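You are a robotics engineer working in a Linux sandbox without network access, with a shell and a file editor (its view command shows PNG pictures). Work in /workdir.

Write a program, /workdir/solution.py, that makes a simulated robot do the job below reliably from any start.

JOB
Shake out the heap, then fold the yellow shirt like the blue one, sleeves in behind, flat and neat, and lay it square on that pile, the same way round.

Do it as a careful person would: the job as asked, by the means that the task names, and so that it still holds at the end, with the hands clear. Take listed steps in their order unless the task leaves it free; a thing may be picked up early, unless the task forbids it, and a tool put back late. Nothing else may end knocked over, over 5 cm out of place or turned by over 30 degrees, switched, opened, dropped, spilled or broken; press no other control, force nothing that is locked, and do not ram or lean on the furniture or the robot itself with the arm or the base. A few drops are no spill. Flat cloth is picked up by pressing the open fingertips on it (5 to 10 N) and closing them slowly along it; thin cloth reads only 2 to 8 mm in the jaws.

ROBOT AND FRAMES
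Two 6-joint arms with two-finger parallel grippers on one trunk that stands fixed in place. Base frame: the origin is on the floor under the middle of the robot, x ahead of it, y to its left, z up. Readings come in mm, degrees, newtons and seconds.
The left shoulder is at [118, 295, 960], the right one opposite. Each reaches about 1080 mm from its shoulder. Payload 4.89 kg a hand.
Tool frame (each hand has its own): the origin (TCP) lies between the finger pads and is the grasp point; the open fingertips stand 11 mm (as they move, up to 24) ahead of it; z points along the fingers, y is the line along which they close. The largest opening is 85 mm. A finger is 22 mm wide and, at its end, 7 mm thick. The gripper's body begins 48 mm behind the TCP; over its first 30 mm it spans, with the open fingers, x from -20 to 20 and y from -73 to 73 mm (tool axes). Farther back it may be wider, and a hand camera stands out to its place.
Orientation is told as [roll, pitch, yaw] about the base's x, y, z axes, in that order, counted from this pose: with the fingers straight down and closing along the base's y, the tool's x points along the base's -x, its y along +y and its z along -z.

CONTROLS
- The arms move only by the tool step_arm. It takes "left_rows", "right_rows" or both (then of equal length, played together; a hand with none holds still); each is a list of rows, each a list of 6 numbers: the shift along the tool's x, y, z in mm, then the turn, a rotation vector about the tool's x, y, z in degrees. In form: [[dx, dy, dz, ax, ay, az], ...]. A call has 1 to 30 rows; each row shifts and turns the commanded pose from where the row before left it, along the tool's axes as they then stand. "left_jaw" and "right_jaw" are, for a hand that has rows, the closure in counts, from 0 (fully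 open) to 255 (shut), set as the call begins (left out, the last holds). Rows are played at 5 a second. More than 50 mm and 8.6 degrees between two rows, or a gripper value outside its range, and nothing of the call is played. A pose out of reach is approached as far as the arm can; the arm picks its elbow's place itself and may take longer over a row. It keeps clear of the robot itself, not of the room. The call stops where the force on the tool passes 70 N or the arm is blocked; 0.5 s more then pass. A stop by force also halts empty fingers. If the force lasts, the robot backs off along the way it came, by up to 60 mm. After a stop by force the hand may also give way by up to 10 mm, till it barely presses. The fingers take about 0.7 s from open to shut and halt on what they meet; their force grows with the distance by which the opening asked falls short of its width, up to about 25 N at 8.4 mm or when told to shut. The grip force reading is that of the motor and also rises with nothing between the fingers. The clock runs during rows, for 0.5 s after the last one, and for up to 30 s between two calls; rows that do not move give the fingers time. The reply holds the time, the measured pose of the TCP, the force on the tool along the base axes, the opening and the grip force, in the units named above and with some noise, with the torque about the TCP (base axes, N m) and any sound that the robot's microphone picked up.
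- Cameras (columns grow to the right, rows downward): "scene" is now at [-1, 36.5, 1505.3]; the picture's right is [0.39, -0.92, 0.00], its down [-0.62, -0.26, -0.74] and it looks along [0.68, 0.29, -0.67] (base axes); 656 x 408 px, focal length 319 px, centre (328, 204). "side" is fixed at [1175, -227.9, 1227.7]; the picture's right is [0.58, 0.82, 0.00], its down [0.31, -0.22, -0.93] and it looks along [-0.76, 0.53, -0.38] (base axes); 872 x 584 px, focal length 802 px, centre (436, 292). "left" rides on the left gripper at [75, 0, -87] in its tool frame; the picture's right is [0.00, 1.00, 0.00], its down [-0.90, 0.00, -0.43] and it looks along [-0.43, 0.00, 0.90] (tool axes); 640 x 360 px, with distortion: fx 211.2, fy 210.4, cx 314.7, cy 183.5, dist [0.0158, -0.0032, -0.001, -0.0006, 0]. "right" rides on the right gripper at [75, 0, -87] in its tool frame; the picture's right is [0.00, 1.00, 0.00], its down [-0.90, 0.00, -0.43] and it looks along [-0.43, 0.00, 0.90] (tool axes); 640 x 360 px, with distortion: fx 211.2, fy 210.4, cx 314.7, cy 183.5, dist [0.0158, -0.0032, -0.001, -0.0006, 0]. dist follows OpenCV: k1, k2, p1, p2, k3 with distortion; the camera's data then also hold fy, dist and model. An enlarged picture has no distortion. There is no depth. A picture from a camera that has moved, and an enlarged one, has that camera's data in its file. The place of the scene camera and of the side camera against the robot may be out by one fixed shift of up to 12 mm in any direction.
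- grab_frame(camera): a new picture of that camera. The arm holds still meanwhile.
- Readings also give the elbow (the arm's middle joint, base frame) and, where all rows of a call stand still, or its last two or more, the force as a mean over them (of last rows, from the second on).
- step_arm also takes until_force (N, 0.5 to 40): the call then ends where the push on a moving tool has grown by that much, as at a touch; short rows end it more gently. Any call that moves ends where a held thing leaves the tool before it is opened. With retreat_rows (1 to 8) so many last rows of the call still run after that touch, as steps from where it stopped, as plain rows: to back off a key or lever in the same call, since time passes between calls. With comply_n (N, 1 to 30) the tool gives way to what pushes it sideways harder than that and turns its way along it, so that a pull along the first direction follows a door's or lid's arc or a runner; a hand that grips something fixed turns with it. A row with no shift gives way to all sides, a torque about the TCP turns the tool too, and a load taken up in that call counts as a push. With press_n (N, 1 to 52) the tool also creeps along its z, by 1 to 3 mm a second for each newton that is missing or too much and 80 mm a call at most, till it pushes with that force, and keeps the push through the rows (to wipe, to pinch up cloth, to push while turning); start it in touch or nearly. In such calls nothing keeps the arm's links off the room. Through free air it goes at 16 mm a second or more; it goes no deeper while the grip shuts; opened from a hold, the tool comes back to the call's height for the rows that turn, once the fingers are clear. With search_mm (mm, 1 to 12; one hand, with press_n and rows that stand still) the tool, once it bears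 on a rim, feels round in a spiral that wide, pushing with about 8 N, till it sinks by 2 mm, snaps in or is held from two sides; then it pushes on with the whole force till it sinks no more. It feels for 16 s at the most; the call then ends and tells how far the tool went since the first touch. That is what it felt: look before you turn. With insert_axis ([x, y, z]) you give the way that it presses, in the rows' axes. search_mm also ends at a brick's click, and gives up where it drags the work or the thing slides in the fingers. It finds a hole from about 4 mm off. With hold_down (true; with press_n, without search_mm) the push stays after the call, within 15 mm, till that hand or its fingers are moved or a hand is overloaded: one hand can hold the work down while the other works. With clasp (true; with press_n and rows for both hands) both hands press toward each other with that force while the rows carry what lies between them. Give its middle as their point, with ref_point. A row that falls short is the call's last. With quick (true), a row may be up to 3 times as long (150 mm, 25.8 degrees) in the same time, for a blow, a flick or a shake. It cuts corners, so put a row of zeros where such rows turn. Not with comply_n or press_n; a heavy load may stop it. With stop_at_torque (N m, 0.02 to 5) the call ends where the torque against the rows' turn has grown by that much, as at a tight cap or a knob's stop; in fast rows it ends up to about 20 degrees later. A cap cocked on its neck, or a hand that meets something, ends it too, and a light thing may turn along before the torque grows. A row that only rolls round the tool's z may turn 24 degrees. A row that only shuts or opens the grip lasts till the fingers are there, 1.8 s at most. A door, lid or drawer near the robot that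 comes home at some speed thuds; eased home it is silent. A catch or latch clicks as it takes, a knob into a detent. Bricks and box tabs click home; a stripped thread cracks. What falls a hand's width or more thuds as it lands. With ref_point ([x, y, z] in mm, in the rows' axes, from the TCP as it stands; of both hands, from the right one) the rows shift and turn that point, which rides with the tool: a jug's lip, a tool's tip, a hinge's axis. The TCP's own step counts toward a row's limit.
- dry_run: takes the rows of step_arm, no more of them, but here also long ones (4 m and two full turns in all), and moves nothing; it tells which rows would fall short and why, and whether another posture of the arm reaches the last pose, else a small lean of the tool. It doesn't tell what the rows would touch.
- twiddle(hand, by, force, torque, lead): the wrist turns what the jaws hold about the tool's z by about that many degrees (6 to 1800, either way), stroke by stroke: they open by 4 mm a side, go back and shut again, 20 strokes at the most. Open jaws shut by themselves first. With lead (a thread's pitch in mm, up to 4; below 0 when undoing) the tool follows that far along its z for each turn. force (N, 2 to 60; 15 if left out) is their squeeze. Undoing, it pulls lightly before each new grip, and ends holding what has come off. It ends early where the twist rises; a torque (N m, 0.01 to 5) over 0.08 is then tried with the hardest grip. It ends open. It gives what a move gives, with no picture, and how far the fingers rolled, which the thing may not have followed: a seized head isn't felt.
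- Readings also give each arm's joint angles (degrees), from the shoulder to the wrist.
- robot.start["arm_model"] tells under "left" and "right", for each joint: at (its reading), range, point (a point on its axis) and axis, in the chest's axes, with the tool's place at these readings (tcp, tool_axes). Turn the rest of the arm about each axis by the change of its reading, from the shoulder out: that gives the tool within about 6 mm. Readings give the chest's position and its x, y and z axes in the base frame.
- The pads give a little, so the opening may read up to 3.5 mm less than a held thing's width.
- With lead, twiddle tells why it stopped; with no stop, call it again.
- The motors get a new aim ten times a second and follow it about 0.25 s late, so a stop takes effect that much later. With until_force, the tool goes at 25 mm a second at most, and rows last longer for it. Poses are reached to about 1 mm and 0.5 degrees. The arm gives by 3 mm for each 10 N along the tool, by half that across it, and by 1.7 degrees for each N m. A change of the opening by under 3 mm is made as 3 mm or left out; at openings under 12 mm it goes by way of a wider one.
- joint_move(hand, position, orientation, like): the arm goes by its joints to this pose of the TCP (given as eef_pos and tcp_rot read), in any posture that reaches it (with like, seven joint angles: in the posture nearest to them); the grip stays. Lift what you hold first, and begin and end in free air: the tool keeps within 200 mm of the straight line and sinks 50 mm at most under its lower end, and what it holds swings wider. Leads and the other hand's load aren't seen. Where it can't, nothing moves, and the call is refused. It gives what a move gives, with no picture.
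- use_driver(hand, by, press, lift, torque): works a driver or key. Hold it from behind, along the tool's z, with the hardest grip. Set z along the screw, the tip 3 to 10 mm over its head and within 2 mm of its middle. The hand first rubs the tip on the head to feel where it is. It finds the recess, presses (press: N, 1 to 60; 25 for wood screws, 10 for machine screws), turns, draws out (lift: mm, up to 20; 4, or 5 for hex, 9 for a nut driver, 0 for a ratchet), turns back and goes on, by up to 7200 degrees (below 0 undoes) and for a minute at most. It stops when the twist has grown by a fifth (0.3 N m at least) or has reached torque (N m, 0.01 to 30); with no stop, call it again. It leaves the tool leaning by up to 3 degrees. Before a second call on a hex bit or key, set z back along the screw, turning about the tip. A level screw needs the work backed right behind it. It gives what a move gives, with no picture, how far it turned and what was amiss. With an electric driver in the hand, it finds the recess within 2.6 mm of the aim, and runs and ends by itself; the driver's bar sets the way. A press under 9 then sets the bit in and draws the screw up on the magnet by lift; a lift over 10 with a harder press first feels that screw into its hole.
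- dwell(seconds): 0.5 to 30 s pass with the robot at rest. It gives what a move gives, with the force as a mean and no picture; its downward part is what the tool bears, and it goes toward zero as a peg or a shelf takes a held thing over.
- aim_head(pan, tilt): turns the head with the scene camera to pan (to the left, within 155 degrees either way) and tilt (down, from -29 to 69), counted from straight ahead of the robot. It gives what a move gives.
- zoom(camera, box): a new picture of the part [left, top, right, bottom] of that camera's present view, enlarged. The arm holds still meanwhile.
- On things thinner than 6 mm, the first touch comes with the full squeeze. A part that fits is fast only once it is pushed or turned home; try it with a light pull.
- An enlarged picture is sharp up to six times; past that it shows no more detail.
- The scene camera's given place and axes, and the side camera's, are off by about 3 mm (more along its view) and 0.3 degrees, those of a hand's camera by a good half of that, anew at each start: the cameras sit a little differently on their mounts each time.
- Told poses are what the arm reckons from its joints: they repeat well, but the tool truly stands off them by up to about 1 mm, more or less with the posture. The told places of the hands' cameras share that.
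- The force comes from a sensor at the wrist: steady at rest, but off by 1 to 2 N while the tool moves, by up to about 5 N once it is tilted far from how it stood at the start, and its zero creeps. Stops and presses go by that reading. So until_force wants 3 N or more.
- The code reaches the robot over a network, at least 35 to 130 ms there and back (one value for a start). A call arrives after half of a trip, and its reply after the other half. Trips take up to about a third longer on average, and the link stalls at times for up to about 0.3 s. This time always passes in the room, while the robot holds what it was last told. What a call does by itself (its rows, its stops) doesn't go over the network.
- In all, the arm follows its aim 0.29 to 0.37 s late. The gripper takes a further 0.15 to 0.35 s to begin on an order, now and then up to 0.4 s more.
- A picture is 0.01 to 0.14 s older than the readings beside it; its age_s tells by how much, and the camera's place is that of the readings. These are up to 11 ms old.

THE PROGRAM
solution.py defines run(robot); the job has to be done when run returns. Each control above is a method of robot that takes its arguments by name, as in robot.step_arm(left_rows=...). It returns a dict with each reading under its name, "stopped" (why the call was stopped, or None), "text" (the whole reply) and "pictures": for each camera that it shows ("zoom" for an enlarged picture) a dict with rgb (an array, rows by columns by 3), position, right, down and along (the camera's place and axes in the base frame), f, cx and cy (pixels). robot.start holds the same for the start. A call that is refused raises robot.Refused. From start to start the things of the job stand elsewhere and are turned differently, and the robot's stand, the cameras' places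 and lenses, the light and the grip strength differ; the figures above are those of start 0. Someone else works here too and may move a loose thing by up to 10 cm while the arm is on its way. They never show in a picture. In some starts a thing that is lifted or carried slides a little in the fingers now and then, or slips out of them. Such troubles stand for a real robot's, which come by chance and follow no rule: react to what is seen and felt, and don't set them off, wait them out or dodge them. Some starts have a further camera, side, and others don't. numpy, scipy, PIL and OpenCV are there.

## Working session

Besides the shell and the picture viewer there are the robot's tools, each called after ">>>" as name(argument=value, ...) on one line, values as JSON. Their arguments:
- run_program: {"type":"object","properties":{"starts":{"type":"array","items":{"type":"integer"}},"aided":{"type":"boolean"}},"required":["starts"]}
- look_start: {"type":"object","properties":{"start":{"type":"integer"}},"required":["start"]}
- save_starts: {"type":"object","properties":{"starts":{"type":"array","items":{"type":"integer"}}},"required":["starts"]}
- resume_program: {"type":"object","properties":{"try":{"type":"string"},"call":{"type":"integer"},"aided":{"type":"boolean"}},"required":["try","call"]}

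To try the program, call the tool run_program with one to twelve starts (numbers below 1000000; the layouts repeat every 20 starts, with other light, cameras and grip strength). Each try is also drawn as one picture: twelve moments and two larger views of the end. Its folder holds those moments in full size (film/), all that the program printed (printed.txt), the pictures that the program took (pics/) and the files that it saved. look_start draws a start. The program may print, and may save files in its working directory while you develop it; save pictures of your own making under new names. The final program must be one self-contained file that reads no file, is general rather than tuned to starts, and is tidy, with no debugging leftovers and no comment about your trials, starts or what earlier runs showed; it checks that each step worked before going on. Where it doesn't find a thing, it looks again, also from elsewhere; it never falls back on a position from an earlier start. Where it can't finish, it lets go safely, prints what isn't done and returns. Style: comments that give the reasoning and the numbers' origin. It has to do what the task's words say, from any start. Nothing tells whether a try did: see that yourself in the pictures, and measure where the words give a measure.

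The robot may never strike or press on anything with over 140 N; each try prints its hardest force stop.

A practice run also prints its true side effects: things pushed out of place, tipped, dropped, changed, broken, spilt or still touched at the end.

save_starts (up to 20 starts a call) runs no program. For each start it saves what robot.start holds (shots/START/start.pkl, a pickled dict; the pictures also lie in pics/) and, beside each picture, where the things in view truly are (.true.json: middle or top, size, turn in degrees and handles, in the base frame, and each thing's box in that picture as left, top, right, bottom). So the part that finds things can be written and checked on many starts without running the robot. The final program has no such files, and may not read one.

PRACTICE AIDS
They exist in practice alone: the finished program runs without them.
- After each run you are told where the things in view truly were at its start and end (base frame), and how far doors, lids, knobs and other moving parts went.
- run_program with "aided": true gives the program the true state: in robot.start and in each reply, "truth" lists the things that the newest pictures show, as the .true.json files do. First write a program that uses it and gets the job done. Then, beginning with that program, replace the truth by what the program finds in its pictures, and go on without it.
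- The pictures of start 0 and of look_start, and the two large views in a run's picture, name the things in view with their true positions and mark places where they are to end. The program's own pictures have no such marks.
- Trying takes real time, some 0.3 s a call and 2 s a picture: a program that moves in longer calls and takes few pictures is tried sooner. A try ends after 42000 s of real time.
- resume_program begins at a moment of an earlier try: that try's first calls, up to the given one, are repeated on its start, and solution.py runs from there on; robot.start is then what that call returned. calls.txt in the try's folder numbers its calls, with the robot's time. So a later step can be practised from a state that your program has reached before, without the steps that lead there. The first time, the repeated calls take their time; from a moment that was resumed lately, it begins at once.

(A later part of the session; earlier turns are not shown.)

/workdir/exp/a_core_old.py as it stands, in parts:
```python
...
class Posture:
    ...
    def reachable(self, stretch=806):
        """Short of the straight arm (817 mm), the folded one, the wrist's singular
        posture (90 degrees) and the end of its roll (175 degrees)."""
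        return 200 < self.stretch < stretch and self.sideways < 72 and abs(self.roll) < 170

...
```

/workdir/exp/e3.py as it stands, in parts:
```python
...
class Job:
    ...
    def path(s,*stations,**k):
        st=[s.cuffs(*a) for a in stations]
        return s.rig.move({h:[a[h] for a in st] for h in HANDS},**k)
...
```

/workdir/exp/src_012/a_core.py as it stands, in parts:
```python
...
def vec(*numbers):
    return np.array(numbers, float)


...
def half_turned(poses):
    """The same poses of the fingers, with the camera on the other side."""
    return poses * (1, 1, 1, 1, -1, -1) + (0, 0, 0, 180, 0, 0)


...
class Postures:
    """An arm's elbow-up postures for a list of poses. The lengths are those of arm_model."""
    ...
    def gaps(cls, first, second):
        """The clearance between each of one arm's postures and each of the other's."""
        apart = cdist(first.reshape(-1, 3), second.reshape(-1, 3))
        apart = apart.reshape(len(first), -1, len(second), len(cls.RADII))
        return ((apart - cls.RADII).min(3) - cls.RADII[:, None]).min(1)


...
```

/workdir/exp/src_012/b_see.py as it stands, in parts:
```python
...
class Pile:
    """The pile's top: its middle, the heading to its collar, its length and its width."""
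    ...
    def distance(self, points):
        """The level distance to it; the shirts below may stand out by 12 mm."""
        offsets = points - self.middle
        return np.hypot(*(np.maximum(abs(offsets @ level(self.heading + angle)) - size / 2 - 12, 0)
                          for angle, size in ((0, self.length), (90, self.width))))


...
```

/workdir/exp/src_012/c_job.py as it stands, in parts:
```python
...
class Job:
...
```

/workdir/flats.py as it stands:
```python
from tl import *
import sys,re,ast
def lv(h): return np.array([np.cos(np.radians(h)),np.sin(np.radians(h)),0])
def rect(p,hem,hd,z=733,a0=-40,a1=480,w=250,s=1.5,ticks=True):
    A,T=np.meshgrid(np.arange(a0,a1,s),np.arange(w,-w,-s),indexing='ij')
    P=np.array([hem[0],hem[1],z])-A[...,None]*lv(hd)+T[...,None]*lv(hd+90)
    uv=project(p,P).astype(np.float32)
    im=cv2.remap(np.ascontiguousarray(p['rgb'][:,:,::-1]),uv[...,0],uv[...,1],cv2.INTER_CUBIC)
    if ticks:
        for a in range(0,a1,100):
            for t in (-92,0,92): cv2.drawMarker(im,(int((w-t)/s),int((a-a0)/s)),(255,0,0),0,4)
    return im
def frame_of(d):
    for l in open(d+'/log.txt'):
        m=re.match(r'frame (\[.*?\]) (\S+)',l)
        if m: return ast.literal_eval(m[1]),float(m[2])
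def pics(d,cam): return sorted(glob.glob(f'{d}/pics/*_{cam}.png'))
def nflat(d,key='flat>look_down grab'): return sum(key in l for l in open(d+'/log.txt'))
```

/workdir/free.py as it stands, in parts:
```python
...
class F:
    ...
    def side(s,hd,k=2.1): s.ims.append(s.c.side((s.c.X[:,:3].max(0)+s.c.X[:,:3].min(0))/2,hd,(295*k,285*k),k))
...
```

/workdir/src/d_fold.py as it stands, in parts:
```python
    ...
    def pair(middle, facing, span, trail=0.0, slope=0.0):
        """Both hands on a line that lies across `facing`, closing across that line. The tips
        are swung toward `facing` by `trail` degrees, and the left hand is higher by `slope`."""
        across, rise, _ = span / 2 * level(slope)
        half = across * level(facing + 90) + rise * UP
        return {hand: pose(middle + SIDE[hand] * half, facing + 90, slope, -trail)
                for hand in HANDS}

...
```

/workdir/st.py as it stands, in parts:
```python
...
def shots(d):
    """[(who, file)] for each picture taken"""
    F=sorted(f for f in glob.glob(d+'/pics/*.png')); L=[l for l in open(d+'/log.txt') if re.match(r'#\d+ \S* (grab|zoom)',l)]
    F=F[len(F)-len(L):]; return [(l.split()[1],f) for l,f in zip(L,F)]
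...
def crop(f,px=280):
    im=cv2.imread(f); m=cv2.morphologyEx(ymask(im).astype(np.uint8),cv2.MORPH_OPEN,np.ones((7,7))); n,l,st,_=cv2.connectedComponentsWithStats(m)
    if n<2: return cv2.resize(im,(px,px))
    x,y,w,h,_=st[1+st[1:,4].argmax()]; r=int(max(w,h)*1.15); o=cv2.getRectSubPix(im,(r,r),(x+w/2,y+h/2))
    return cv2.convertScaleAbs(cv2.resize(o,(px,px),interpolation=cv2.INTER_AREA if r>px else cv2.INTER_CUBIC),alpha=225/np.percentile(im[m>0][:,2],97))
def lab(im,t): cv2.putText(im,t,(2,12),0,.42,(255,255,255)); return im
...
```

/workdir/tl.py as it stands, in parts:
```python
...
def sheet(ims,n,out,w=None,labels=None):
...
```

View /workdir/v/b.png

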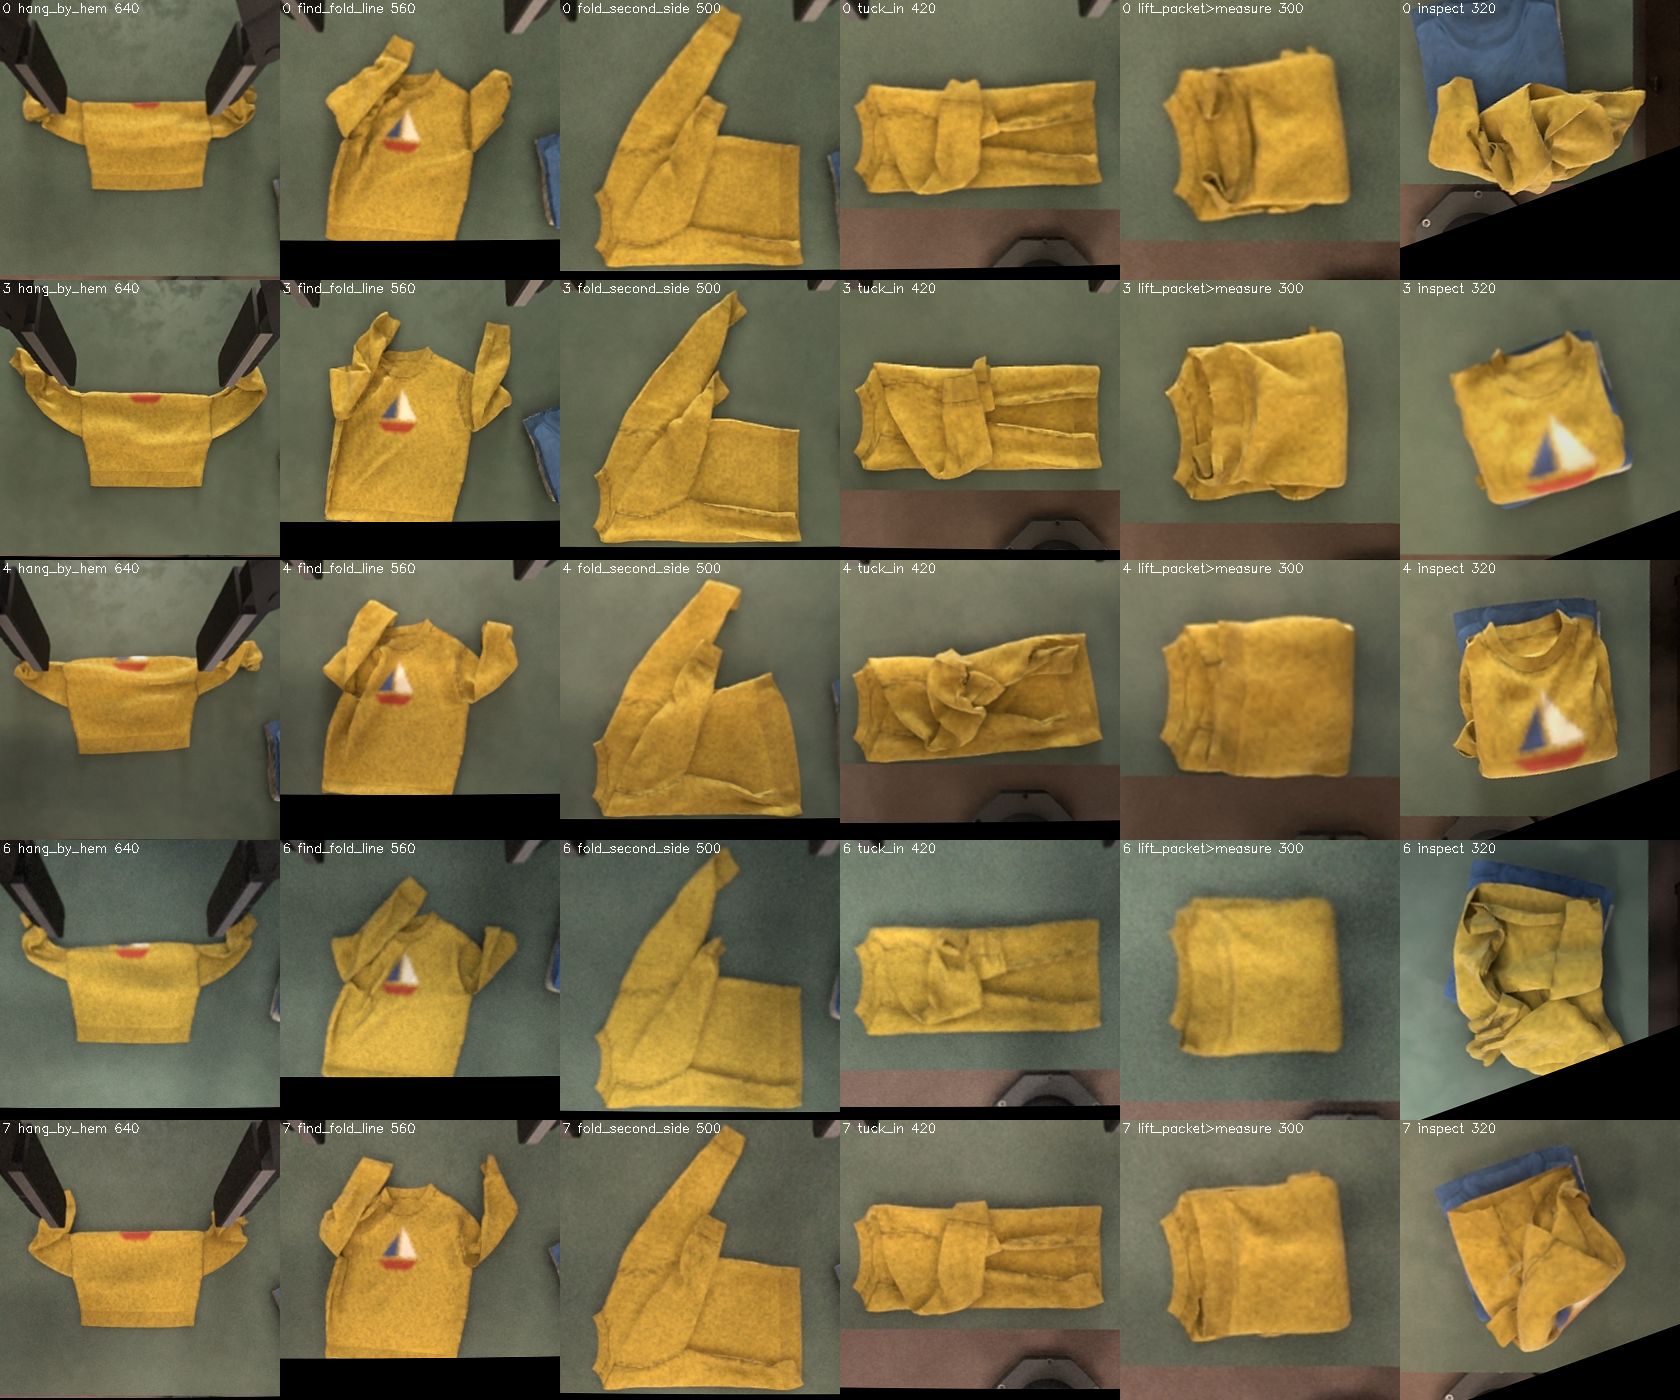

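View /workdir/v/a.png

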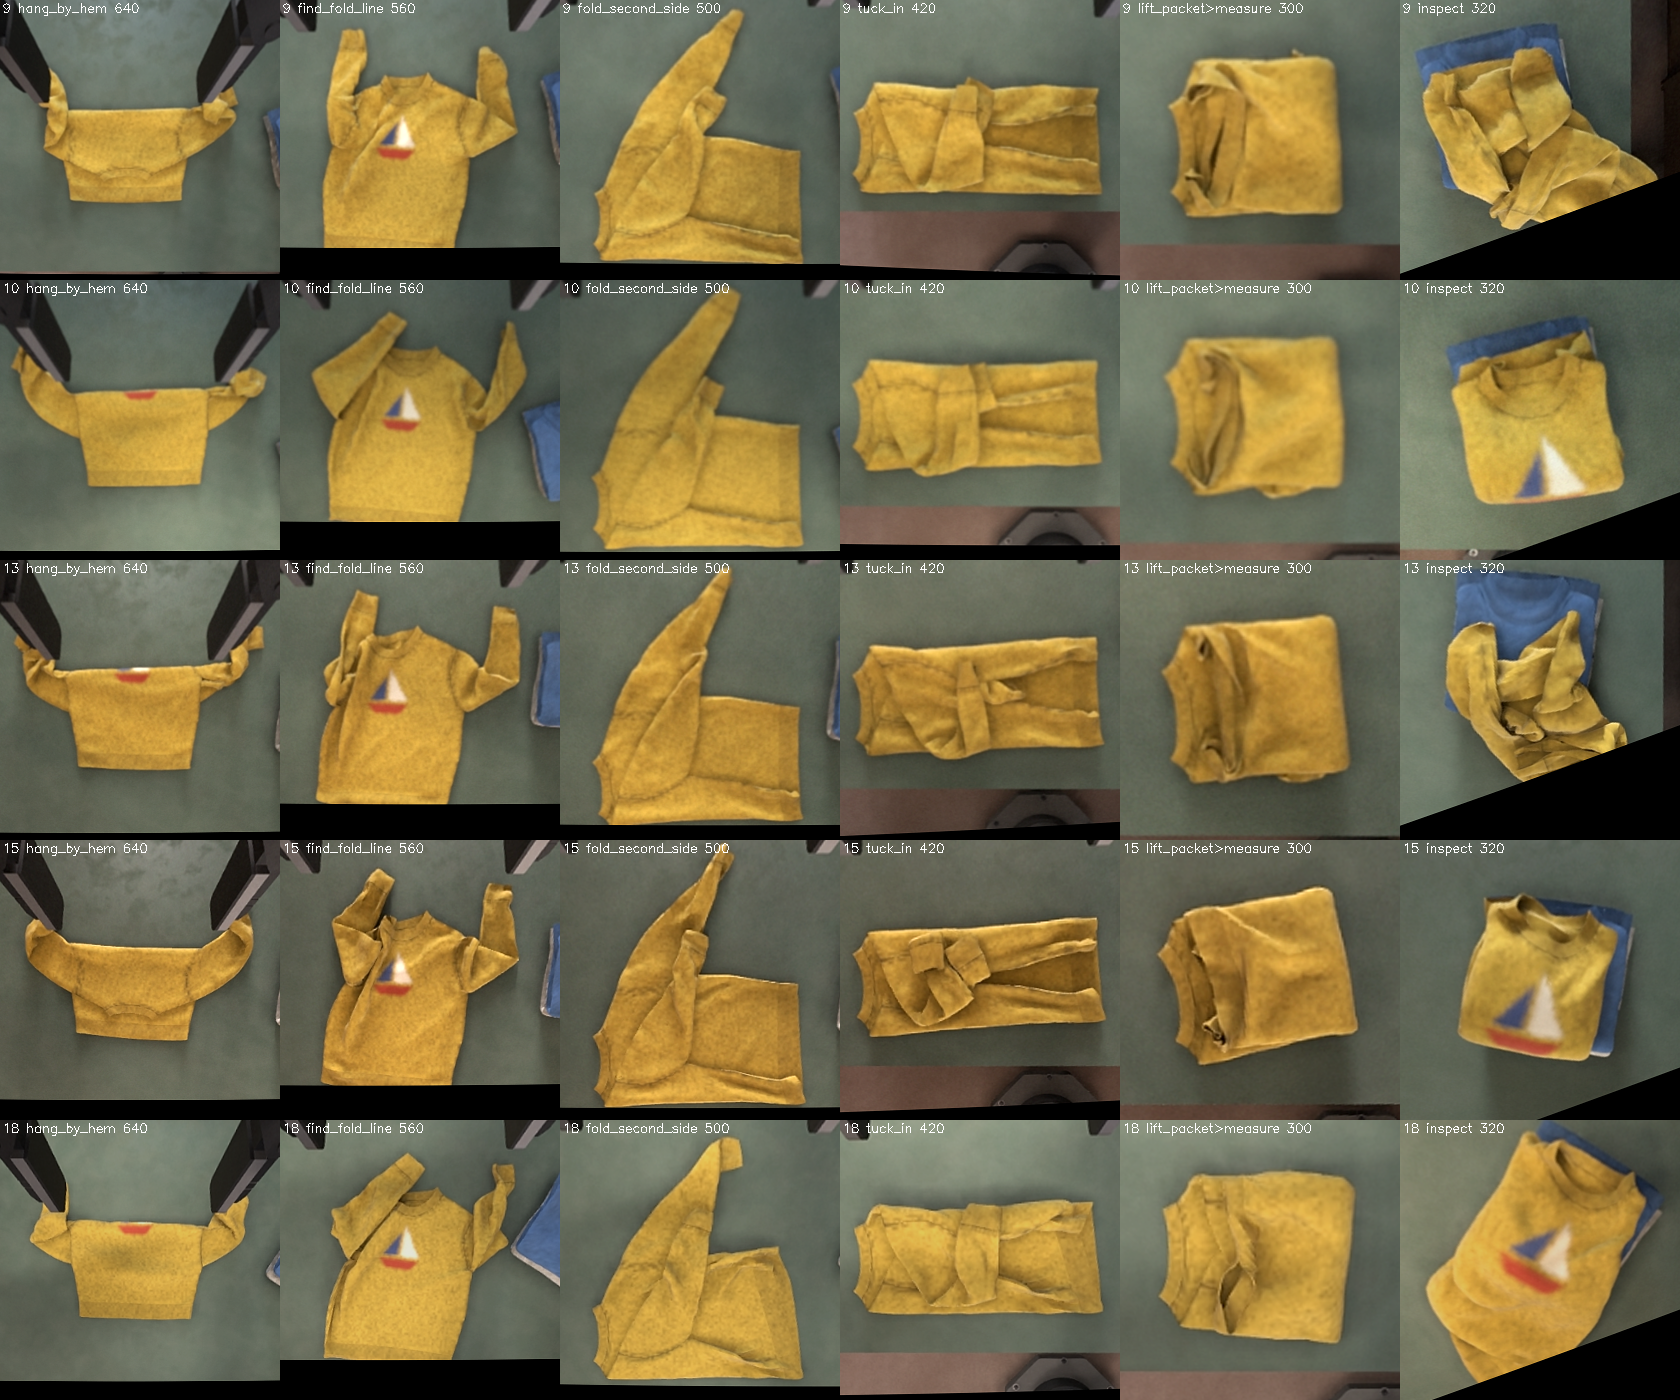

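```bash
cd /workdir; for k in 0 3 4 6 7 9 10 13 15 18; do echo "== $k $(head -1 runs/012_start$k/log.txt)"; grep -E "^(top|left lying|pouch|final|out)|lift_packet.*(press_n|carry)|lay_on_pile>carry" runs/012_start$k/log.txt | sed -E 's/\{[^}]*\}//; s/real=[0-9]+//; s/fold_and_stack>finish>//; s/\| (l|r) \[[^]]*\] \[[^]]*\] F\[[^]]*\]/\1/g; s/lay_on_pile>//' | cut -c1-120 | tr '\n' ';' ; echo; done
```

```text
== 0 VAR {'last': [36, 22, 0], 'slant': 14, 'reach': 154, 'pat': 1}
out 12.15 212.7;top [344.82, 3.38] 354.0 0.02 152.64;#96 lift_packet>pinch step 2  t=168.2  l w0.0 r w2.1 ;#100 lift_packet>pinch step 2  t=174.5  l w2.1 ;#101 lift_packet>carry step 5  t=177.2  l w2.1 r w1.6 ;left lying [0.39, 0.43] 175.29 156.1;#104 carry step 18  t=181.8  l w1.6 r w1.6 ;pouch 153.29 [0, 0, 0, 0, 75, 141, 201, 231, 270, 282, 291, 300, 282, 288, 288, 282, 276];#106 carry step 10  t=185.6  l w1.6 r w1.6 ;
== 3 VAR {'last': [44, 14, 8], 'near': -24, 'slant': 14, 'reach': 165, 'pat': 1}
out 12.6 176.43;top [341.56, 2.52] 355.58 0.75 155.98;#95 lift_packet>pinch step 2  t=172.2  l w0.0 r w3.6 ;#99 lift_packet>pinch step 2  t=180.1  l w8.0 ;#100 lift_packet>carry step 6  t=182.9  l w7.2 r w3.2 ;left lying [0.0, 0.0] 176.52 161.89;#103 carry step 20  t=188.6  l w7.2 r w3.2 ;pouch 162.52 [0, 0, 105, 123, 129, 132, 132, 123, 102, 87, 72, 111, 102, 33, 0, 0, 0];#105 carry step 11  t=191.6  l w7.2 r w3.2 ;final [-82.09, 85.38, -99.18, 80.05] 21624.0 [[-76.0, -48.0, -18.0, -46.0, -81.0], [81.0, 84.0, 73.0, 73.0, 73.0]] [[-92;final [-87.42, 85.38, -97.3, 80.73] 22292.0 [[-79.0, -48.0, -18.0, -87.0, -83.0], [81.0, 84.0, 75.0, 75.0, 79.0]] [[-91.;
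== 4 VAR {'last': [46, 28, 0], 'near': -32, 'slant': 14, 'reach': 140, 'pat': 1, 'short': 14}
out 17.29 218.26;out 12.55 53.0;top [349.4, -11.16] 353.37 0.24 156.77;#105 lift_packet>pinch step 2  t=197.3  l w3.6 r w7.6 ;#106 lift_packet>carry step 5  t=199.3  l w3.2 r w7.2 ;left lying [0.0, 0.0] 188.95 160.35;#109 carry step 19  t=204.0  l w3.2 r w6.5 ;pouch 160.95 [0, 0, 0, 117, 138, 141, 141, 132, 111, 75, 87, 105, 129, 123, 0, 0, 0];#111 carry step 10  t=207.1  l w3.2 r w6.5 ;final [-112.0, 57.65, -94.24, 90.46] 23016.0 [[-111.0, -112.0, -46.0, -52.0, -107.0], [46.0, 54.0, 57.0, 57.0, 56.0]] [[;final [-113.79, 68.81, -95.63, 90.46] 23784.0 [[-111.0, -114.0, -40.0, -47.0, -106.0], [50.0, 58.0, 60.0, 67.0, 58.0]] [;
== 6 VAR {'last': [36, 22, 0], 'slant': 10, 'reach': 140}
out 32.8 200.0;out 9.87 34.86;top [343.9, -6.54] 353.82 1.14 153.63;#118 lift_packet>pinch step 2  t=215.8  l w5.2 r w8.0 ;#119 lift_packet>carry step 5  t=217.5  l w5.2 r w7.6 ;left lying [0.36, 0.3] 165.76 159.43;#122 carry step 16  t=221.6  l w4.8 r w6.8 ;pouch 143.76 [0, 0, 0, 42, 102, 150, 201, 213, 225, 231, 228, 225, 219, 213, 204, 159, 0];#124 carry step 9  t=224.4  l w4.8 r w6.8 ;final [-146.98, 61.02, -80.57, 130.5] 31644.0 [[-90.0, -142.0, -131.0, -143.0, -141.0], [53.0, 57.0, 58.0, 58.0, 61.0]] ;
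== 7 VAR {'last': [44, 14, 8], 'near': -24, 'slant': 10, 'reach': 154, 'hem_t': 78}
out 12.28 177.13;top [355.13, 0.36] 362.16 0.75 149.51;#97 lift_packet>pinch step 2  t=174.7  l w4.0 r w4.4 ;#98 lift_packet>carry step 5  t=176.4  l w2.4 r w4.0 ;left lying [0.11, 0.1] 178.03 156.01;#101 carry step 20  t=181.7  l w2.4 r w4.0 ;pouch 164.03 [0, 0, 0, 111, 147, 183, 204, 213, 213, 222, 228, 234, 237, 234, 219, 207, 198];#103 carry step 11  t=184.8  l w2.4 r w4.0 ;
== 9 VAR {'slant': 14, 'hem_t': 78, 'pat': 1}
out 13.82 188.25;top [338.99, 6.5] 352.87 1.58 154.73;#95 lift_packet>pinch step 2  t=174.9  l w2.8 r w4.8 ;#96 lift_packet>carry step 5  t=176.8  l w2.8 r w4.8 ;left lying [0.39, 0.27] 162.56 159.13;#99 carry step 19  t=181.5  l w2.8 r w4.4 ;pouch 142.56 [0, 0, 0, 0, 63, 120, 156, 180, 204, 213, 222, 228, 234, 240, 240, 237, 231];#101 carry step 11  t=184.7  l w2.8 r w4.4 ;
== 10 VAR {'last': [46, 28, 0], 'near': -32, 'slant': 10, 'reach': 165}
out 11.89 333.06;top [348.87, -3.19] 356.76 1.3 151.29;#95 lift_packet>pinch step 2  t=170.1  l w4.7 r w5.7 ;#96 lift_packet>carry step 5  t=172.0  l w4.7 r w5.7 ;left lying [0.22, 0.0] 169.72 159.36;#99 carry step 19  t=176.9  l w4.7 r w5.2 ;pouch 141.72 [0, 0, 0, 129, 135, 141, 141, 129, 114, 102, 138, 159, 162, 162, 129, 0, 0];#101 carry step 9  t=179.6  l w4.7 r w4.7 ;final [-120.38, 61.08, -90.29, 86.77] 25380.0 [[-105.0, -85.0, -45.0, -119.0, -120.0], [55.0, 56.0, 58.0, 59.0, 60.0]] [;
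== 13 VAR {'last': [36, 22, 0], 'slant': 17, 'reach': 165, 'hem_t': 78}
out 7.45 52.31;top [334.98, 4.76] 355.22 0.17 155.75;#95 lift_packet>pinch step 2  t=162.1  l w1.9 r w1.9 ;#96 lift_packet>carry step 5  t=164.7  l w1.9 r w1.9 ;left lying [0.43, 0.21] 173.26 165.29;#99 carry step 17  t=168.9  l w1.9 r w1.9 ;pouch 151.26 [0, 0, 0, 0, 42, 144, 192, 216, 234, 243, 249, 246, 243, 234, 225, 210, 195];#101 carry step 14  t=173.4  l w1.9 r w1.9 ;
== 15 VAR {'last': [44, 14, 8], 'near': -24, 'slant': 17, 'reach': 140, 'short': 14}
out 47.91 261.82;out 7.42 322.9;top [346.48, -0.19] 358.53 2.4 151.59;#119 lift_packet>pinch step 2  t=208.6  l w0.0 r w2.4 ;#123 lift_packet>pinch step 2  t=215.4  l w8.5 ;#124 lift_packet>carry step 5  t=217.8  l w7.5 r w2.4 ;left lying [0.0, 0.0] 181.78 157.43;#127 carry step 16  t=221.8  l w7.1 r w2.4 ;pouch 167.78 [0, 0, 0, 132, 132, 120, 105, 87, 66, 90, 123, 117, 93, 21, 0, 0, 0];#129 carry step 15  t=226.4  l w7.5 r w2.4 ;final [-95.89, 81.84, -97.58, 66.99] 19844.0 [[-92.0, -30.0, -20.0, -95.0, -60.0], [78.0, 79.0, 63.0, 68.0, 55.0]] [[-98;
== 18 VAR {'slant': 17, 'depth': 0.9}
out 7.63 76.26;top [344.29, -13.89] 346.14 -0.29 156.69;#96 lift_packet>pinch step 2  t=167.0  l w3.6 r w4.0 ;#97 lift_packet>carry step 7  t=169.9  l w3.6 r w4.0 ;left lying [0.0, 0.0] 178.62 162.54;#100 carry step 15  t=173.8  l w3.6 r w3.6 ;pouch 158.62 [354, 348, 333, 318, 303, 288, 273, 261, 246, 231, 216, 201, 186, 120, 0, 0, 0];#102 carry step 10  t=176.6  l w3.6 r w3.6 ;final [-216.98, 74.75, -88.07, 98.43] 42360.0 [[-177.0, -193.0, -210.0, -212.0, -173.0], [51.0, 65.0, 67.0, 70.0, 62.0]];
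```

```bash
cd /workdir && cat > /tmp/q2.py <<'EOF'
import sys; sys.path.insert(0,'/workdir')
from st import *
ims=[]
for k in sys.argv[2:]:
    S=shots(f'runs/{sys.argv[1]}_start{k}')
    z=[f for w,f in S if 'lift_packet>measure' in w and 'zoom' in f]; h=[f for w,f in S if w.endswith('lift_packet')]; p=[f for w,f in S if w.endswith('lay_on_pile')]
    row=[crop(z[0]),crop(z[-1])]+[cv2.resize(cv2.imread(f)[:,140:500],(280,280)) for f in h[-2:]]+[crop(f) for f in p[:2]]
    ims+=[lab(im,k) for im in row]
sheet(ims,6,'v/a.png')
EOF
python3 /tmp/q2.py 012 0 3 4 7 10 18
```

```text
(no output)
```

View /workdir/v/a.png

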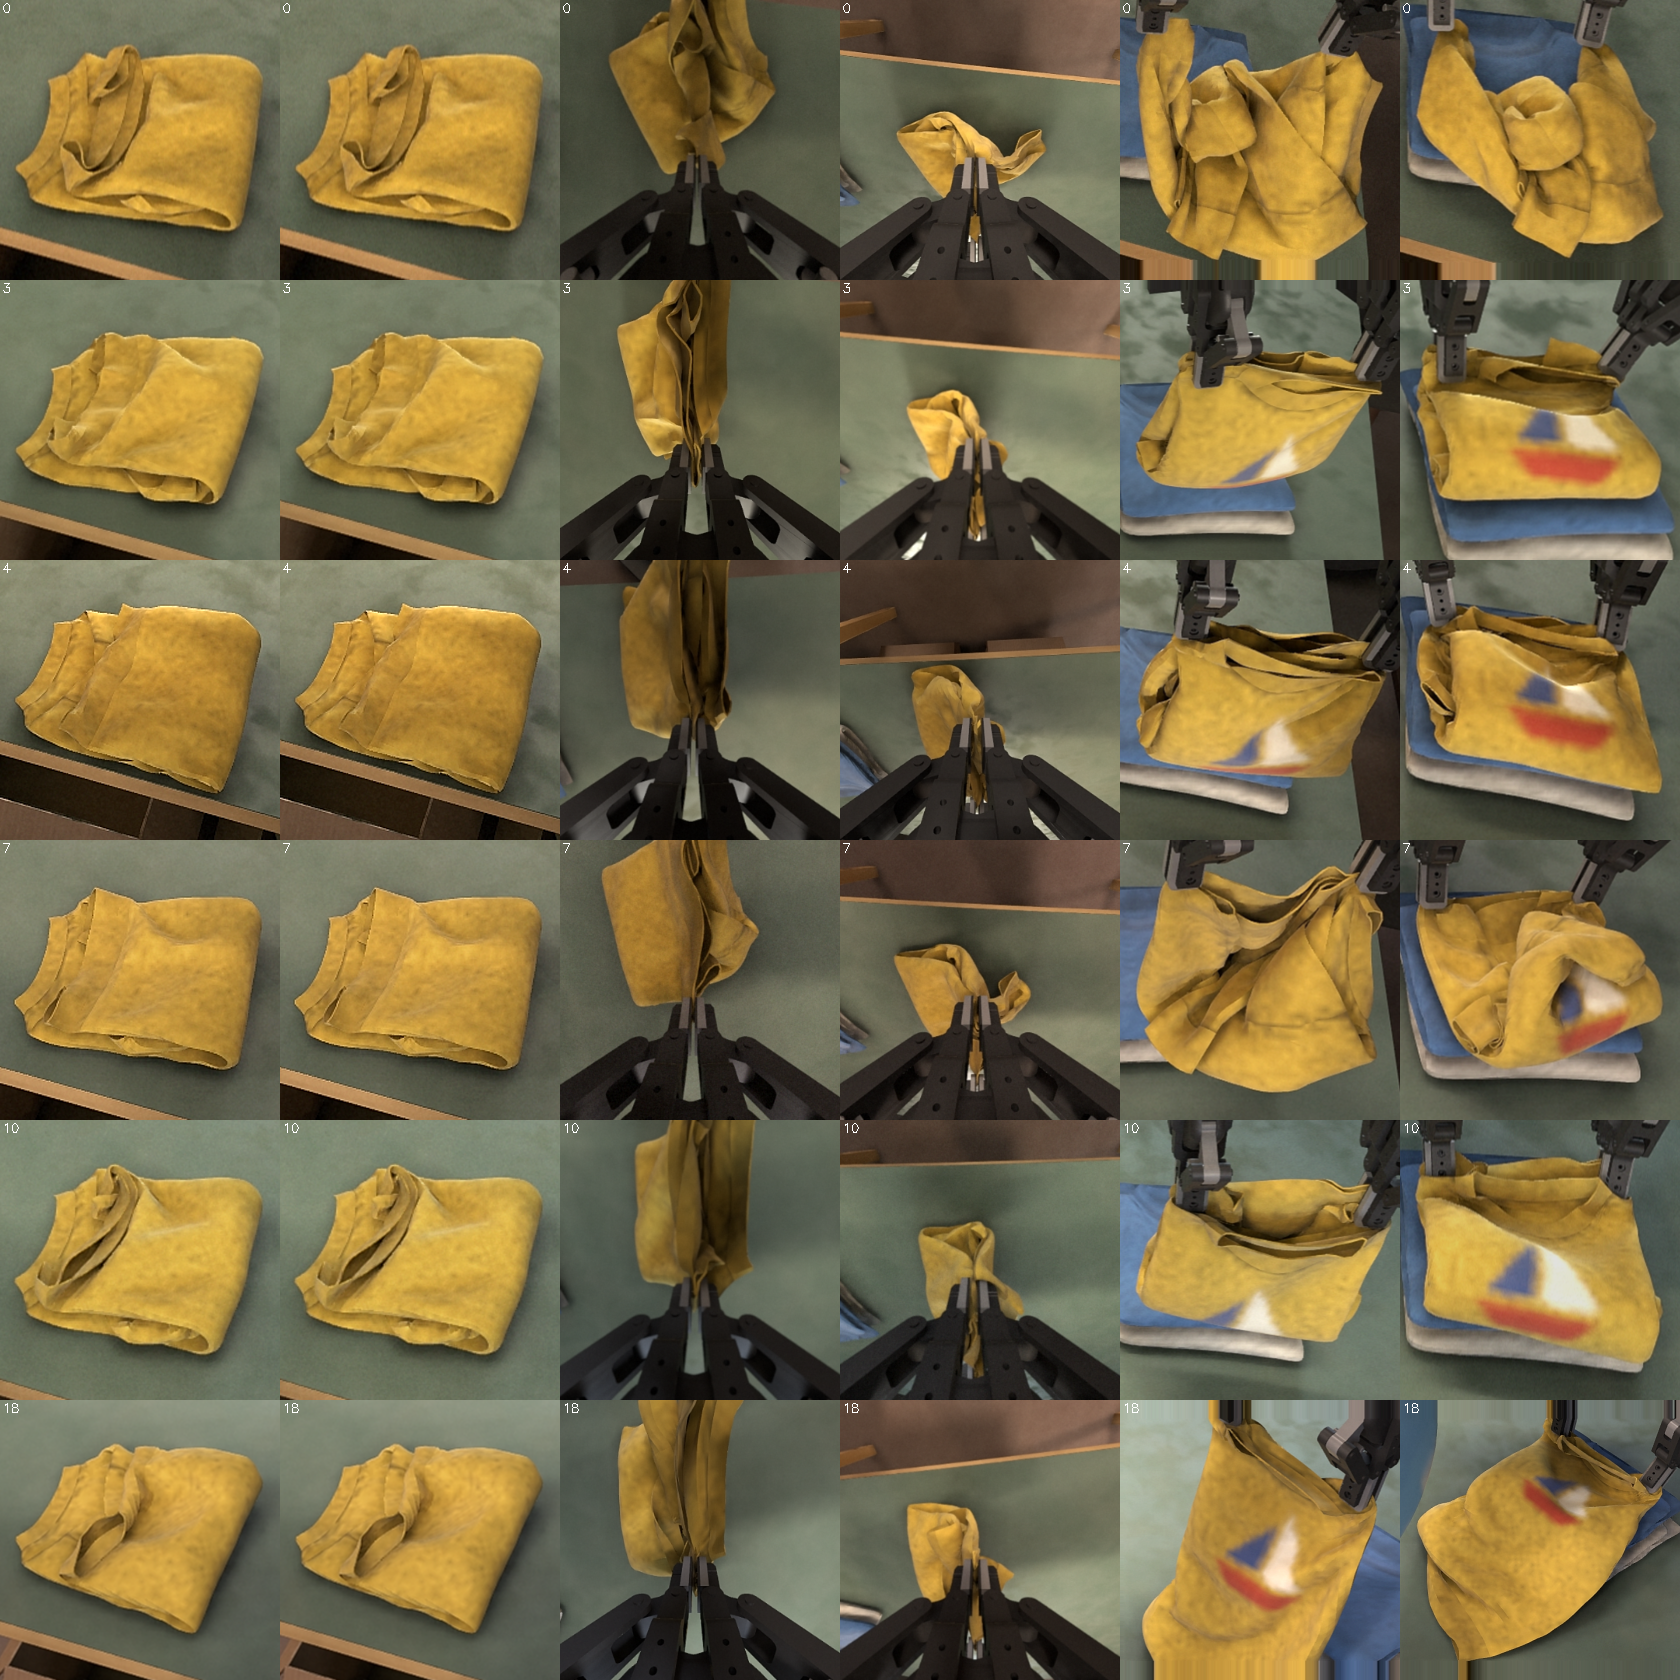

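```bash
cd /workdir
cat > /tmp/q3.py <<'EOF'
import sys; sys.path.insert(0,'/workdir')
from simtest import *
def pr(mid,facing,span,trail,sp):
    d=S.Job.pair(mid,facing,span,trail)
    d['left'][4]=-sp[0]; d['right'][4]=sp[1]; d['left']=S.half_turned(d['left']); d['left'][3]-=360
    return d
def ev(d,turn=(0,0)):
    A={h:S.Postures(h,(S.half_turned(d[h]) if t else d[h])[None]) for h,t in zip(H,turn)}
    return ''.join('E' if A[h].easy[0] else 'r' if A[h].reachable[0] else '-' for h in H)+'%3d'%S.Postures.gaps(A['left'].balls,A['right'].balls)[0,0],A
for sp in((20,20),(35,35),(50,50)):
  for tr in(45,60):
    for y in(190,280):
        o=[]
        for E in(365,415,465,515):
            s,A=ev(pr(S.vec(E,y,735),0,110,tr,sp)); o.append(s+' %3d'%np.hypot(*(A['left'].balls[0,5,:2]-(60,420)))+' %s'%A['right'].balls[0,5:7].astype(int).tolist())
        print(sp,tr,y,*o[:2],o[2][:9],o[3][:9],sep=' | ')
P=[(675,-61,10),(760,-40,16),(710,-138,7),(758,-88,-11),(584,-126,9),(810,-73,12),(539,-173,-14),(675,-44,27),(760,-34,-32)]
for sp in((20,20),(35,35),(50,50)):
  for tr in(0,-20,-40,-55):
    print(sp,tr,*[ev(pr(S.vec(x,y,795)+55*lv(h),h,110,tr,sp))[0] for x,y,h in P],sep=' | ')
EOF
export OMP_NUM_THREADS=1 OPENBLAS_NUM_THREADS=1; python3 /tmp/q3.py; for k in 17 19; do grep -v truth runs/012_start$k/log.txt | grep -E "^(#|hem|hang|neck|pull)" | tail -9 | sed -E 's/fold_and_stack>//; s/real=[0-9]+//' | cut -c1-230; done
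```

```text
(20, 20) | 45 | 190 | -E116 153 [[188, 44, 911], [150, -17, 842]] | -E116 197 [[238, 44, 911], [196, -12, 840]] | rE116 243 | EE116 290
(20, 20) | 45 | 280 | -E 55 128 [[188, 134, 911], [155, 67, 844]] | -E110 178 [[238, 134, 911], [200, 72, 842]] | -E116 228 | rE116 278
(20, 20) | 60 | 190 | rE116 122 [[148, 44, 859], [122, -6, 777]] | rE116 162 [[198, 44, 859], [169, -1, 775]] | EE116 206 | EE116 252
(20, 20) | 60 | 280 | -E 98  88 [[148, 134, 859], [125, 79, 779]] | -E 87 138 [[198, 134, 859], [172, 83, 777]] | -E116 188 | EE116 238
(35, 35) | 45 | 190 | -E156 152 [[210, -17, 889], [174, -62, 807]] | -E156 202 [[260, -17, 889], [220, -59, 807]] | -E156 251 | EE156 301
(35, 35) | 45 | 280 | -E156 165 [[210, 72, 889], [179, 22, 808]] | -E156 211 [[260, 72, 889], [225, 25, 807]] | -E156 259 | EE156 308
(35, 35) | 60 | 190 | -E156 118 [[176, -17, 843], [152, -52, 753]] | -E156 167 [[226, -17, 843], [199, -49, 752]] | EE156 217 | EE156 267
(35, 35) | 60 | 280 | -E147 134 [[176, 72, 843], [155, 34, 753]] | -E156 179 [[226, 72, 843], [202, 36, 753]] | -E156 226 | rE156 274
(50, 50) | 45 | 190 | -E189 186 [[244, -68, 855], [209, -100, 767]] | -E189 235 [[294, -68, 855], [256, -98, 768]] | rE189 285 | EE189 335
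(50, 50) | 45 | 280 | -E189 219 [[244, 21, 855], [215, -14, 767]] | -E189 262 [[294, 21, 855], [262, -12, 767]] | -E189 307 | rE189 354
(50, 50) | 60 | 190 | -E189 159 [[216, -68, 820], [194, -91, 725]] | -E189 208 [[266, -68, 820], [241, -90, 726]] | rE189 258 | rE189 308
(50, 50) | 60 | 280 | -E189 196 [[216, 21, 820], [197, -4, 725]] | -E189 238 [[266, 21, 820], [245, -3, 725]] | rE189 283 | -E189 329
(20, 20) | 0 | EE116 | EE116 | EE116 | EE116 | EE116 | EE116 | EE116 | EE116 | EE116
(20, 20) | -20 | EE116 | E-116 | EE116 | -E116 | EE116 | --116 | EE116 | EE116 | -E116
(20, 20) | -40 | Er116 | --116 | --116 | -r116 | EE116 | --116 | EE116 | E-116 | -E116
(20, 20) | -55 | --116 | --116 | --116 | --116 | EE116 | --116 | -E116 | E-116 | -E116
(35, 35) | 0 | EE156 | EE156 | EE156 | EE156 | EE156 | EE156 | EE156 | EE156 | rE156
(35, 35) | -20 | EE156 | E-156 | EE156 | -E156 | EE156 | E-156 | EE156 | EE156 | -E156
(35, 35) | -40 | EE156 | E-156 | EE156 | -E156 | EE156 | --156 | EE156 | E-156 | -E156
(35, 35) | -55 | E-156 | r-156 | --156 | --156 | EE156 | --156 | rE156 | E-156 | -E156
(50, 50) | 0 | EE189 | EE189 | EE189 | EE189 | EE189 | EE189 | EE189 | EE189 | -E189
(50, 50) | -20 | EE189 | Er189 | EE189 | rE189 | EE189 | E-189 | EE189 | EE189 | -E189
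(50, 50) | -40 | EE189 | E-189 | EE189 | -E189 | EE189 | E-189 | EE189 | E-189 | -E189
(50, 50) | -55 | Er189 | E-189 | E-189 | -E189 | rE189 | --189 | EE189 | r-189 | -r189
#57 lay_face_up>hang_by_hem>look_at>look_down grab  {'camera': 'left'} t=None  
#58 lay_face_up>hang_by_hem>look_at zoom  {'camera': 'scene'} t=None  
hem [472.8, 75.0, 732.1] [714.1, 59.0, 732.1] 241.86
#59 lay_face_up>hang_by_hem>pinch>go step 4 {'quick': True, 'left_jaw': 153, 'right_jaw': 153} t=112.1  | l [696, 73, 777] [0, 0, -4] F[0.9, -0.2, 0.7] w34.3 | r [485, 85, 778] [0, -6, -3] F[-0.5, -0.2, -0.1] w33.6 
#60 lay_face_up>hang_by_hem>pinch step 2 {} t=113.2  | l [696, 72, 755] [0, 0, -4] F[-0.1, 0.3, 4.8] w34.3 | r [489, 85, 756] [0, -6, -4] F[-0.9, 0.0, 2.5] w33.6 
#61 lay_face_up>hang_by_hem>pinch step 2 {'press_n': 7, 'left_jaw': 255, 'right_jaw': 255} t=115.2  | l [696, 73, 756] [0, 0, -4] F[1.5, 0.9, 7.5] w3.1 | r [490, 86, 757] [0, -6, -4] F[-2.0, 1.0, 8.6] w3.5 
#62 lay_face_up>hang_by_hem>carry step 16 {'quick': True} t=119.1  | l [700, 324, 1293] [0, 0, 90] F[1.1, -1.9, -0.3] w2.8 | r [694, 107, 1290] [-16, -23, 96] F[-1.0, 0.8, -0.1] w3.1 
#63 lay_face_up>hang_by_hem zoom  {'camera': 'scene'} t=None  
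hang 432 3933
#60 find_fold_line>look_at>look_down>go step 6 {'quick': True, 'left_jaw': 0} t=119.6  | l [787, 274, 1104] [0, 9, 0] F[0.1, -1.0, 0.0] w84.8 | r [491, -232, 1102] [0, 0, 30] F[-0.6, -0.2, -0.8] w30.1 
#61 find_fold_line>look_at>look_down grab  {'camera': 'left'} t=None  
#62 find_fold_line>look_at zoom  {'camera': 'scene'} t=None  
hem [516.7, 458.8, 733.0] [511.3, 198.8, 733.0] 260.05
neck [342.34, 14.41] -10.41 1.4 [10.6, -1.4, -4.1] 115588.0
#63 _stop>fold_first_side>pinch>go step 5 {'quick': True, 'left_jaw': 165, 'right_jaw': 165} t=122.1  | l [826, 224, 777] [0, 0, -4] F[0.3, -0.7, -0.2] w30.1 | r [525, 242, 778] [0, 0, -4] F[-1.1, -0.4, -0.1] w30.1 
#64 _stop>fold_first_side>pinch step 2 {} t=123.2  | l [826, 223, 757] [0, 0, -4] F[-0.9, -0.3, 8.5] w30.4 | r [525, 242, 756] [0, 0, -4] F[-0.5, 0.0, 3.0] w30.4 
#65 _stop>fold_first_side>pinch step 2 {'press_n': 7, 'left_jaw': 255, 'right_jaw': 255} t=129.0  | l [827, 223, 758] [0, 0, -4] F[-0.3, -1.9, 7.4] w1.3 | r [525, 243, 756] [0, 0, -4] F[-1.2, 1.1, 7.0] w3.2 
#66 _stop>fold_first_side>carry step 18 {'quick': True} t=133.3  | l [823, 310, 1285] [-30, 0, 90] F[1.6, 0.3, -0.6] w0.0 | r [818, 17, 1281] [-45, 0, 90] F[-0.2, 1.4, 0.2] w2.9 
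```

View /workdir/runs/012_start3/film.png

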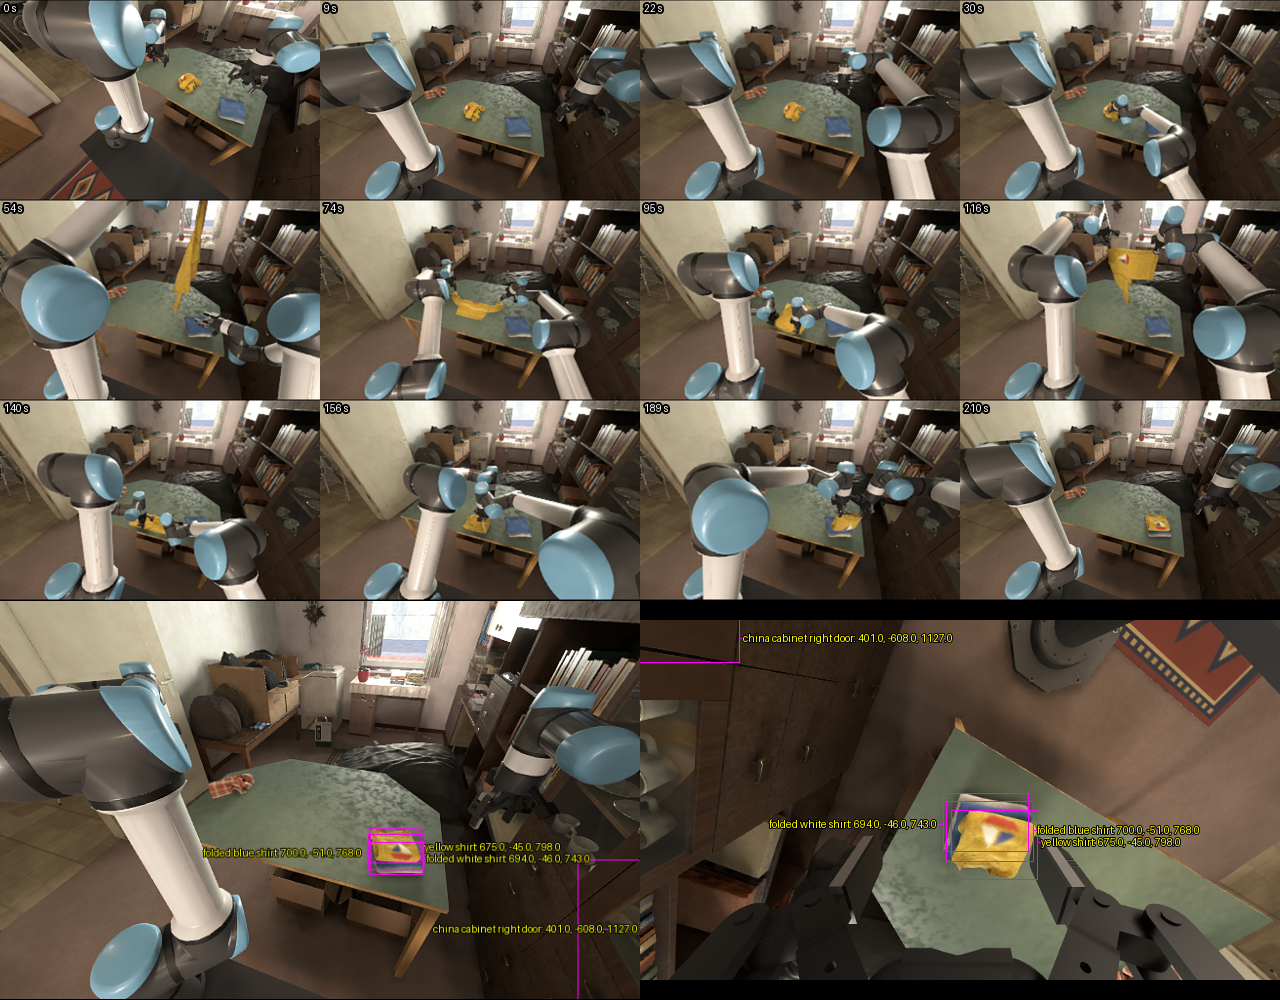

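```bash
cd /workdir
cat > /tmp/q4.py <<'EOF'
exec(open('/tmp/q3.py').read().split('for sp in')[0])
L={0:(515,675,-61,10),2:(465,760,-40,16),5:(415,692,-93,14),8:(415,584,-126,9),10:(465,670,-32,14),11:(365,539,-173,-14),12:(415,661,-80,20),14:(465,675,-44,27),18:(465,760,-34,-32)}
Y={}
for k,(E,x,y,h) in L.items():
    p=S.Pile(S.vec(x,y,781),h,184,183); yy=400
    while p.distance(S.vec(E+55,yy,730)+np.array([(a,-88,0) for a in range(-90,91,15)])).min()>15 and yy>0: yy-=5
    Y[k]=yy
print(Y)
for sp in((0,20),(10,10),(20,20),(35,35)):
  for tr in(45,55,65):
    o=[]
    for k,(E,*_) in L.items():
        d=pr(S.vec(E-10,Y[k],735),0,120,tr,sp); s,A=ev(d); o.append(s[:2]+' %3d %3d %3d'%(A['left'].stretch[0],np.hypot(*(A['left'].balls[0,5,:2]-(60,420))),A['left'].balls[0,6,0]))
    print(sp,tr,*o,sep='|')
EOF
export OMP_NUM_THREADS=1 OPENBLAS_NUM_THREADS=1; python3 /tmp/q4.py; python3 - <<'EOF'
import sys; sys.path.insert(0,'/workdir')
import cv2,glob,numpy as np
F=glob.glob('/workdir/shots/*/pics/*side.png'); print([f.split('/')[3] for f in F])
F=[f for f in F if f.split('/')[3] in('0','11','8','5','17','12')][:2]
cv2.imwrite('/workdir/v/a.png',np.hstack([cv2.convertScaleAbs(cv2.imread(f),alpha=1.4) for f in F])); print(F)
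EOF
```

```text
{0: 140, 2: 0, 5: 80, 8: 75, 10: 160, 11: 55, 12: 95, 14: 140, 18: 35}
(0, 20)|45|EE 260 338 247|EE 327 415 206|EE 236 320 154|EE 239 325 154|EE 211 287 197|EE 231 323 109|EE 224 307 152|EE 223 302 198|EE 299 385 204
(0, 20)|55|EE 273 316 230|EE 340 401 187|EE 255 307 135|EE 259 312 135|EE 229 267 180|EE 252 314  90|EE 244 293 134|EE 241 282 181|EE 313 370 185
(0, 20)|65|EE 301 299 222|EE 367 391 175|EE 290 298 124|EE 293 303 124|EE 263 252 172|EE 288 309  77|EE 280 284 124|EE 274 268 172|EE 342 359 174
(10, 10)|45|EE 239 312 250|EE 301 377 210|EE 210 283 157|EE 214 287 157|rE 189 260 200|EE 205 281 112|EE 199 270 155|EE 201 272 201|EE 274 348 208
(10, 10)|55|EE 253 288 234|EE 315 361 192|EE 232 267 140|EE 236 272 140|EE 209 237 184|EE 231 271  94|EE 222 254 139|EE 220 250 185|EE 289 332 190
(10, 10)|65|EE 282 270 226|EE 343 351 182|EE 268 257 130|EE 272 261 130|EE 244 220 176|EE 269 265  84|EE 259 243 129|EE 254 234 177|EE 319 320 181
(20, 20)|45|EE 228 297 257|EE 281 346 219|EE 191 253 163|EE 195 256 164|rE 175 243 205|rE 184 244 119|rE 181 242 162|rE 186 253 207|EE 255 320 216
(20, 20)|55|EE 242 272 242|EE 297 329 203|EE 216 235 149|EE 219 239 149|EE 197 219 190|EE 213 232 104|EE 207 223 147|EE 208 229 192|EE 272 301 201
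(20, 20)|65|EE 271 253 235|EE 325 317 194|EE 252 223 141|EE 255 227 141|EE 233 200 183|EE 252 224  95|EE 244 210 140|EE 242 212 185|EE 301 288 192
(35, 35)|45|EE 227 298 272|EE 269 317 240|rE 181 229 179|rE 184 232 179|-E 168 245 219|rE 171 207 134|rE 170 221 176|rE 180 250 221|EE 246 296 235
(35, 35)|55|EE 243 274 260|EE 286 299 228|EE 207 209 167|EE 211 212 168|rE 188 221 205|EE 202 191 123|EE 198 200 164|EE 202 226 208|EE 264 276 224
(35, 35)|65|EE 273 256 256|EE 313 286 223|EE 243 194 164|EE 246 198 164|EE 224 203 198|EE 239 180 119|EE 235 185 160|EE 237 208 203|EE 292 262 219
['3', '8', '5', '17', '9', '2', '11', '13', '6', '14', '19', '7', '0', '10', '18', '15', '12', '16', '4', '1']
['/workdir/shots/8/pics/000_side.png', '/workdir/shots/5/pics/000_side.png']
```

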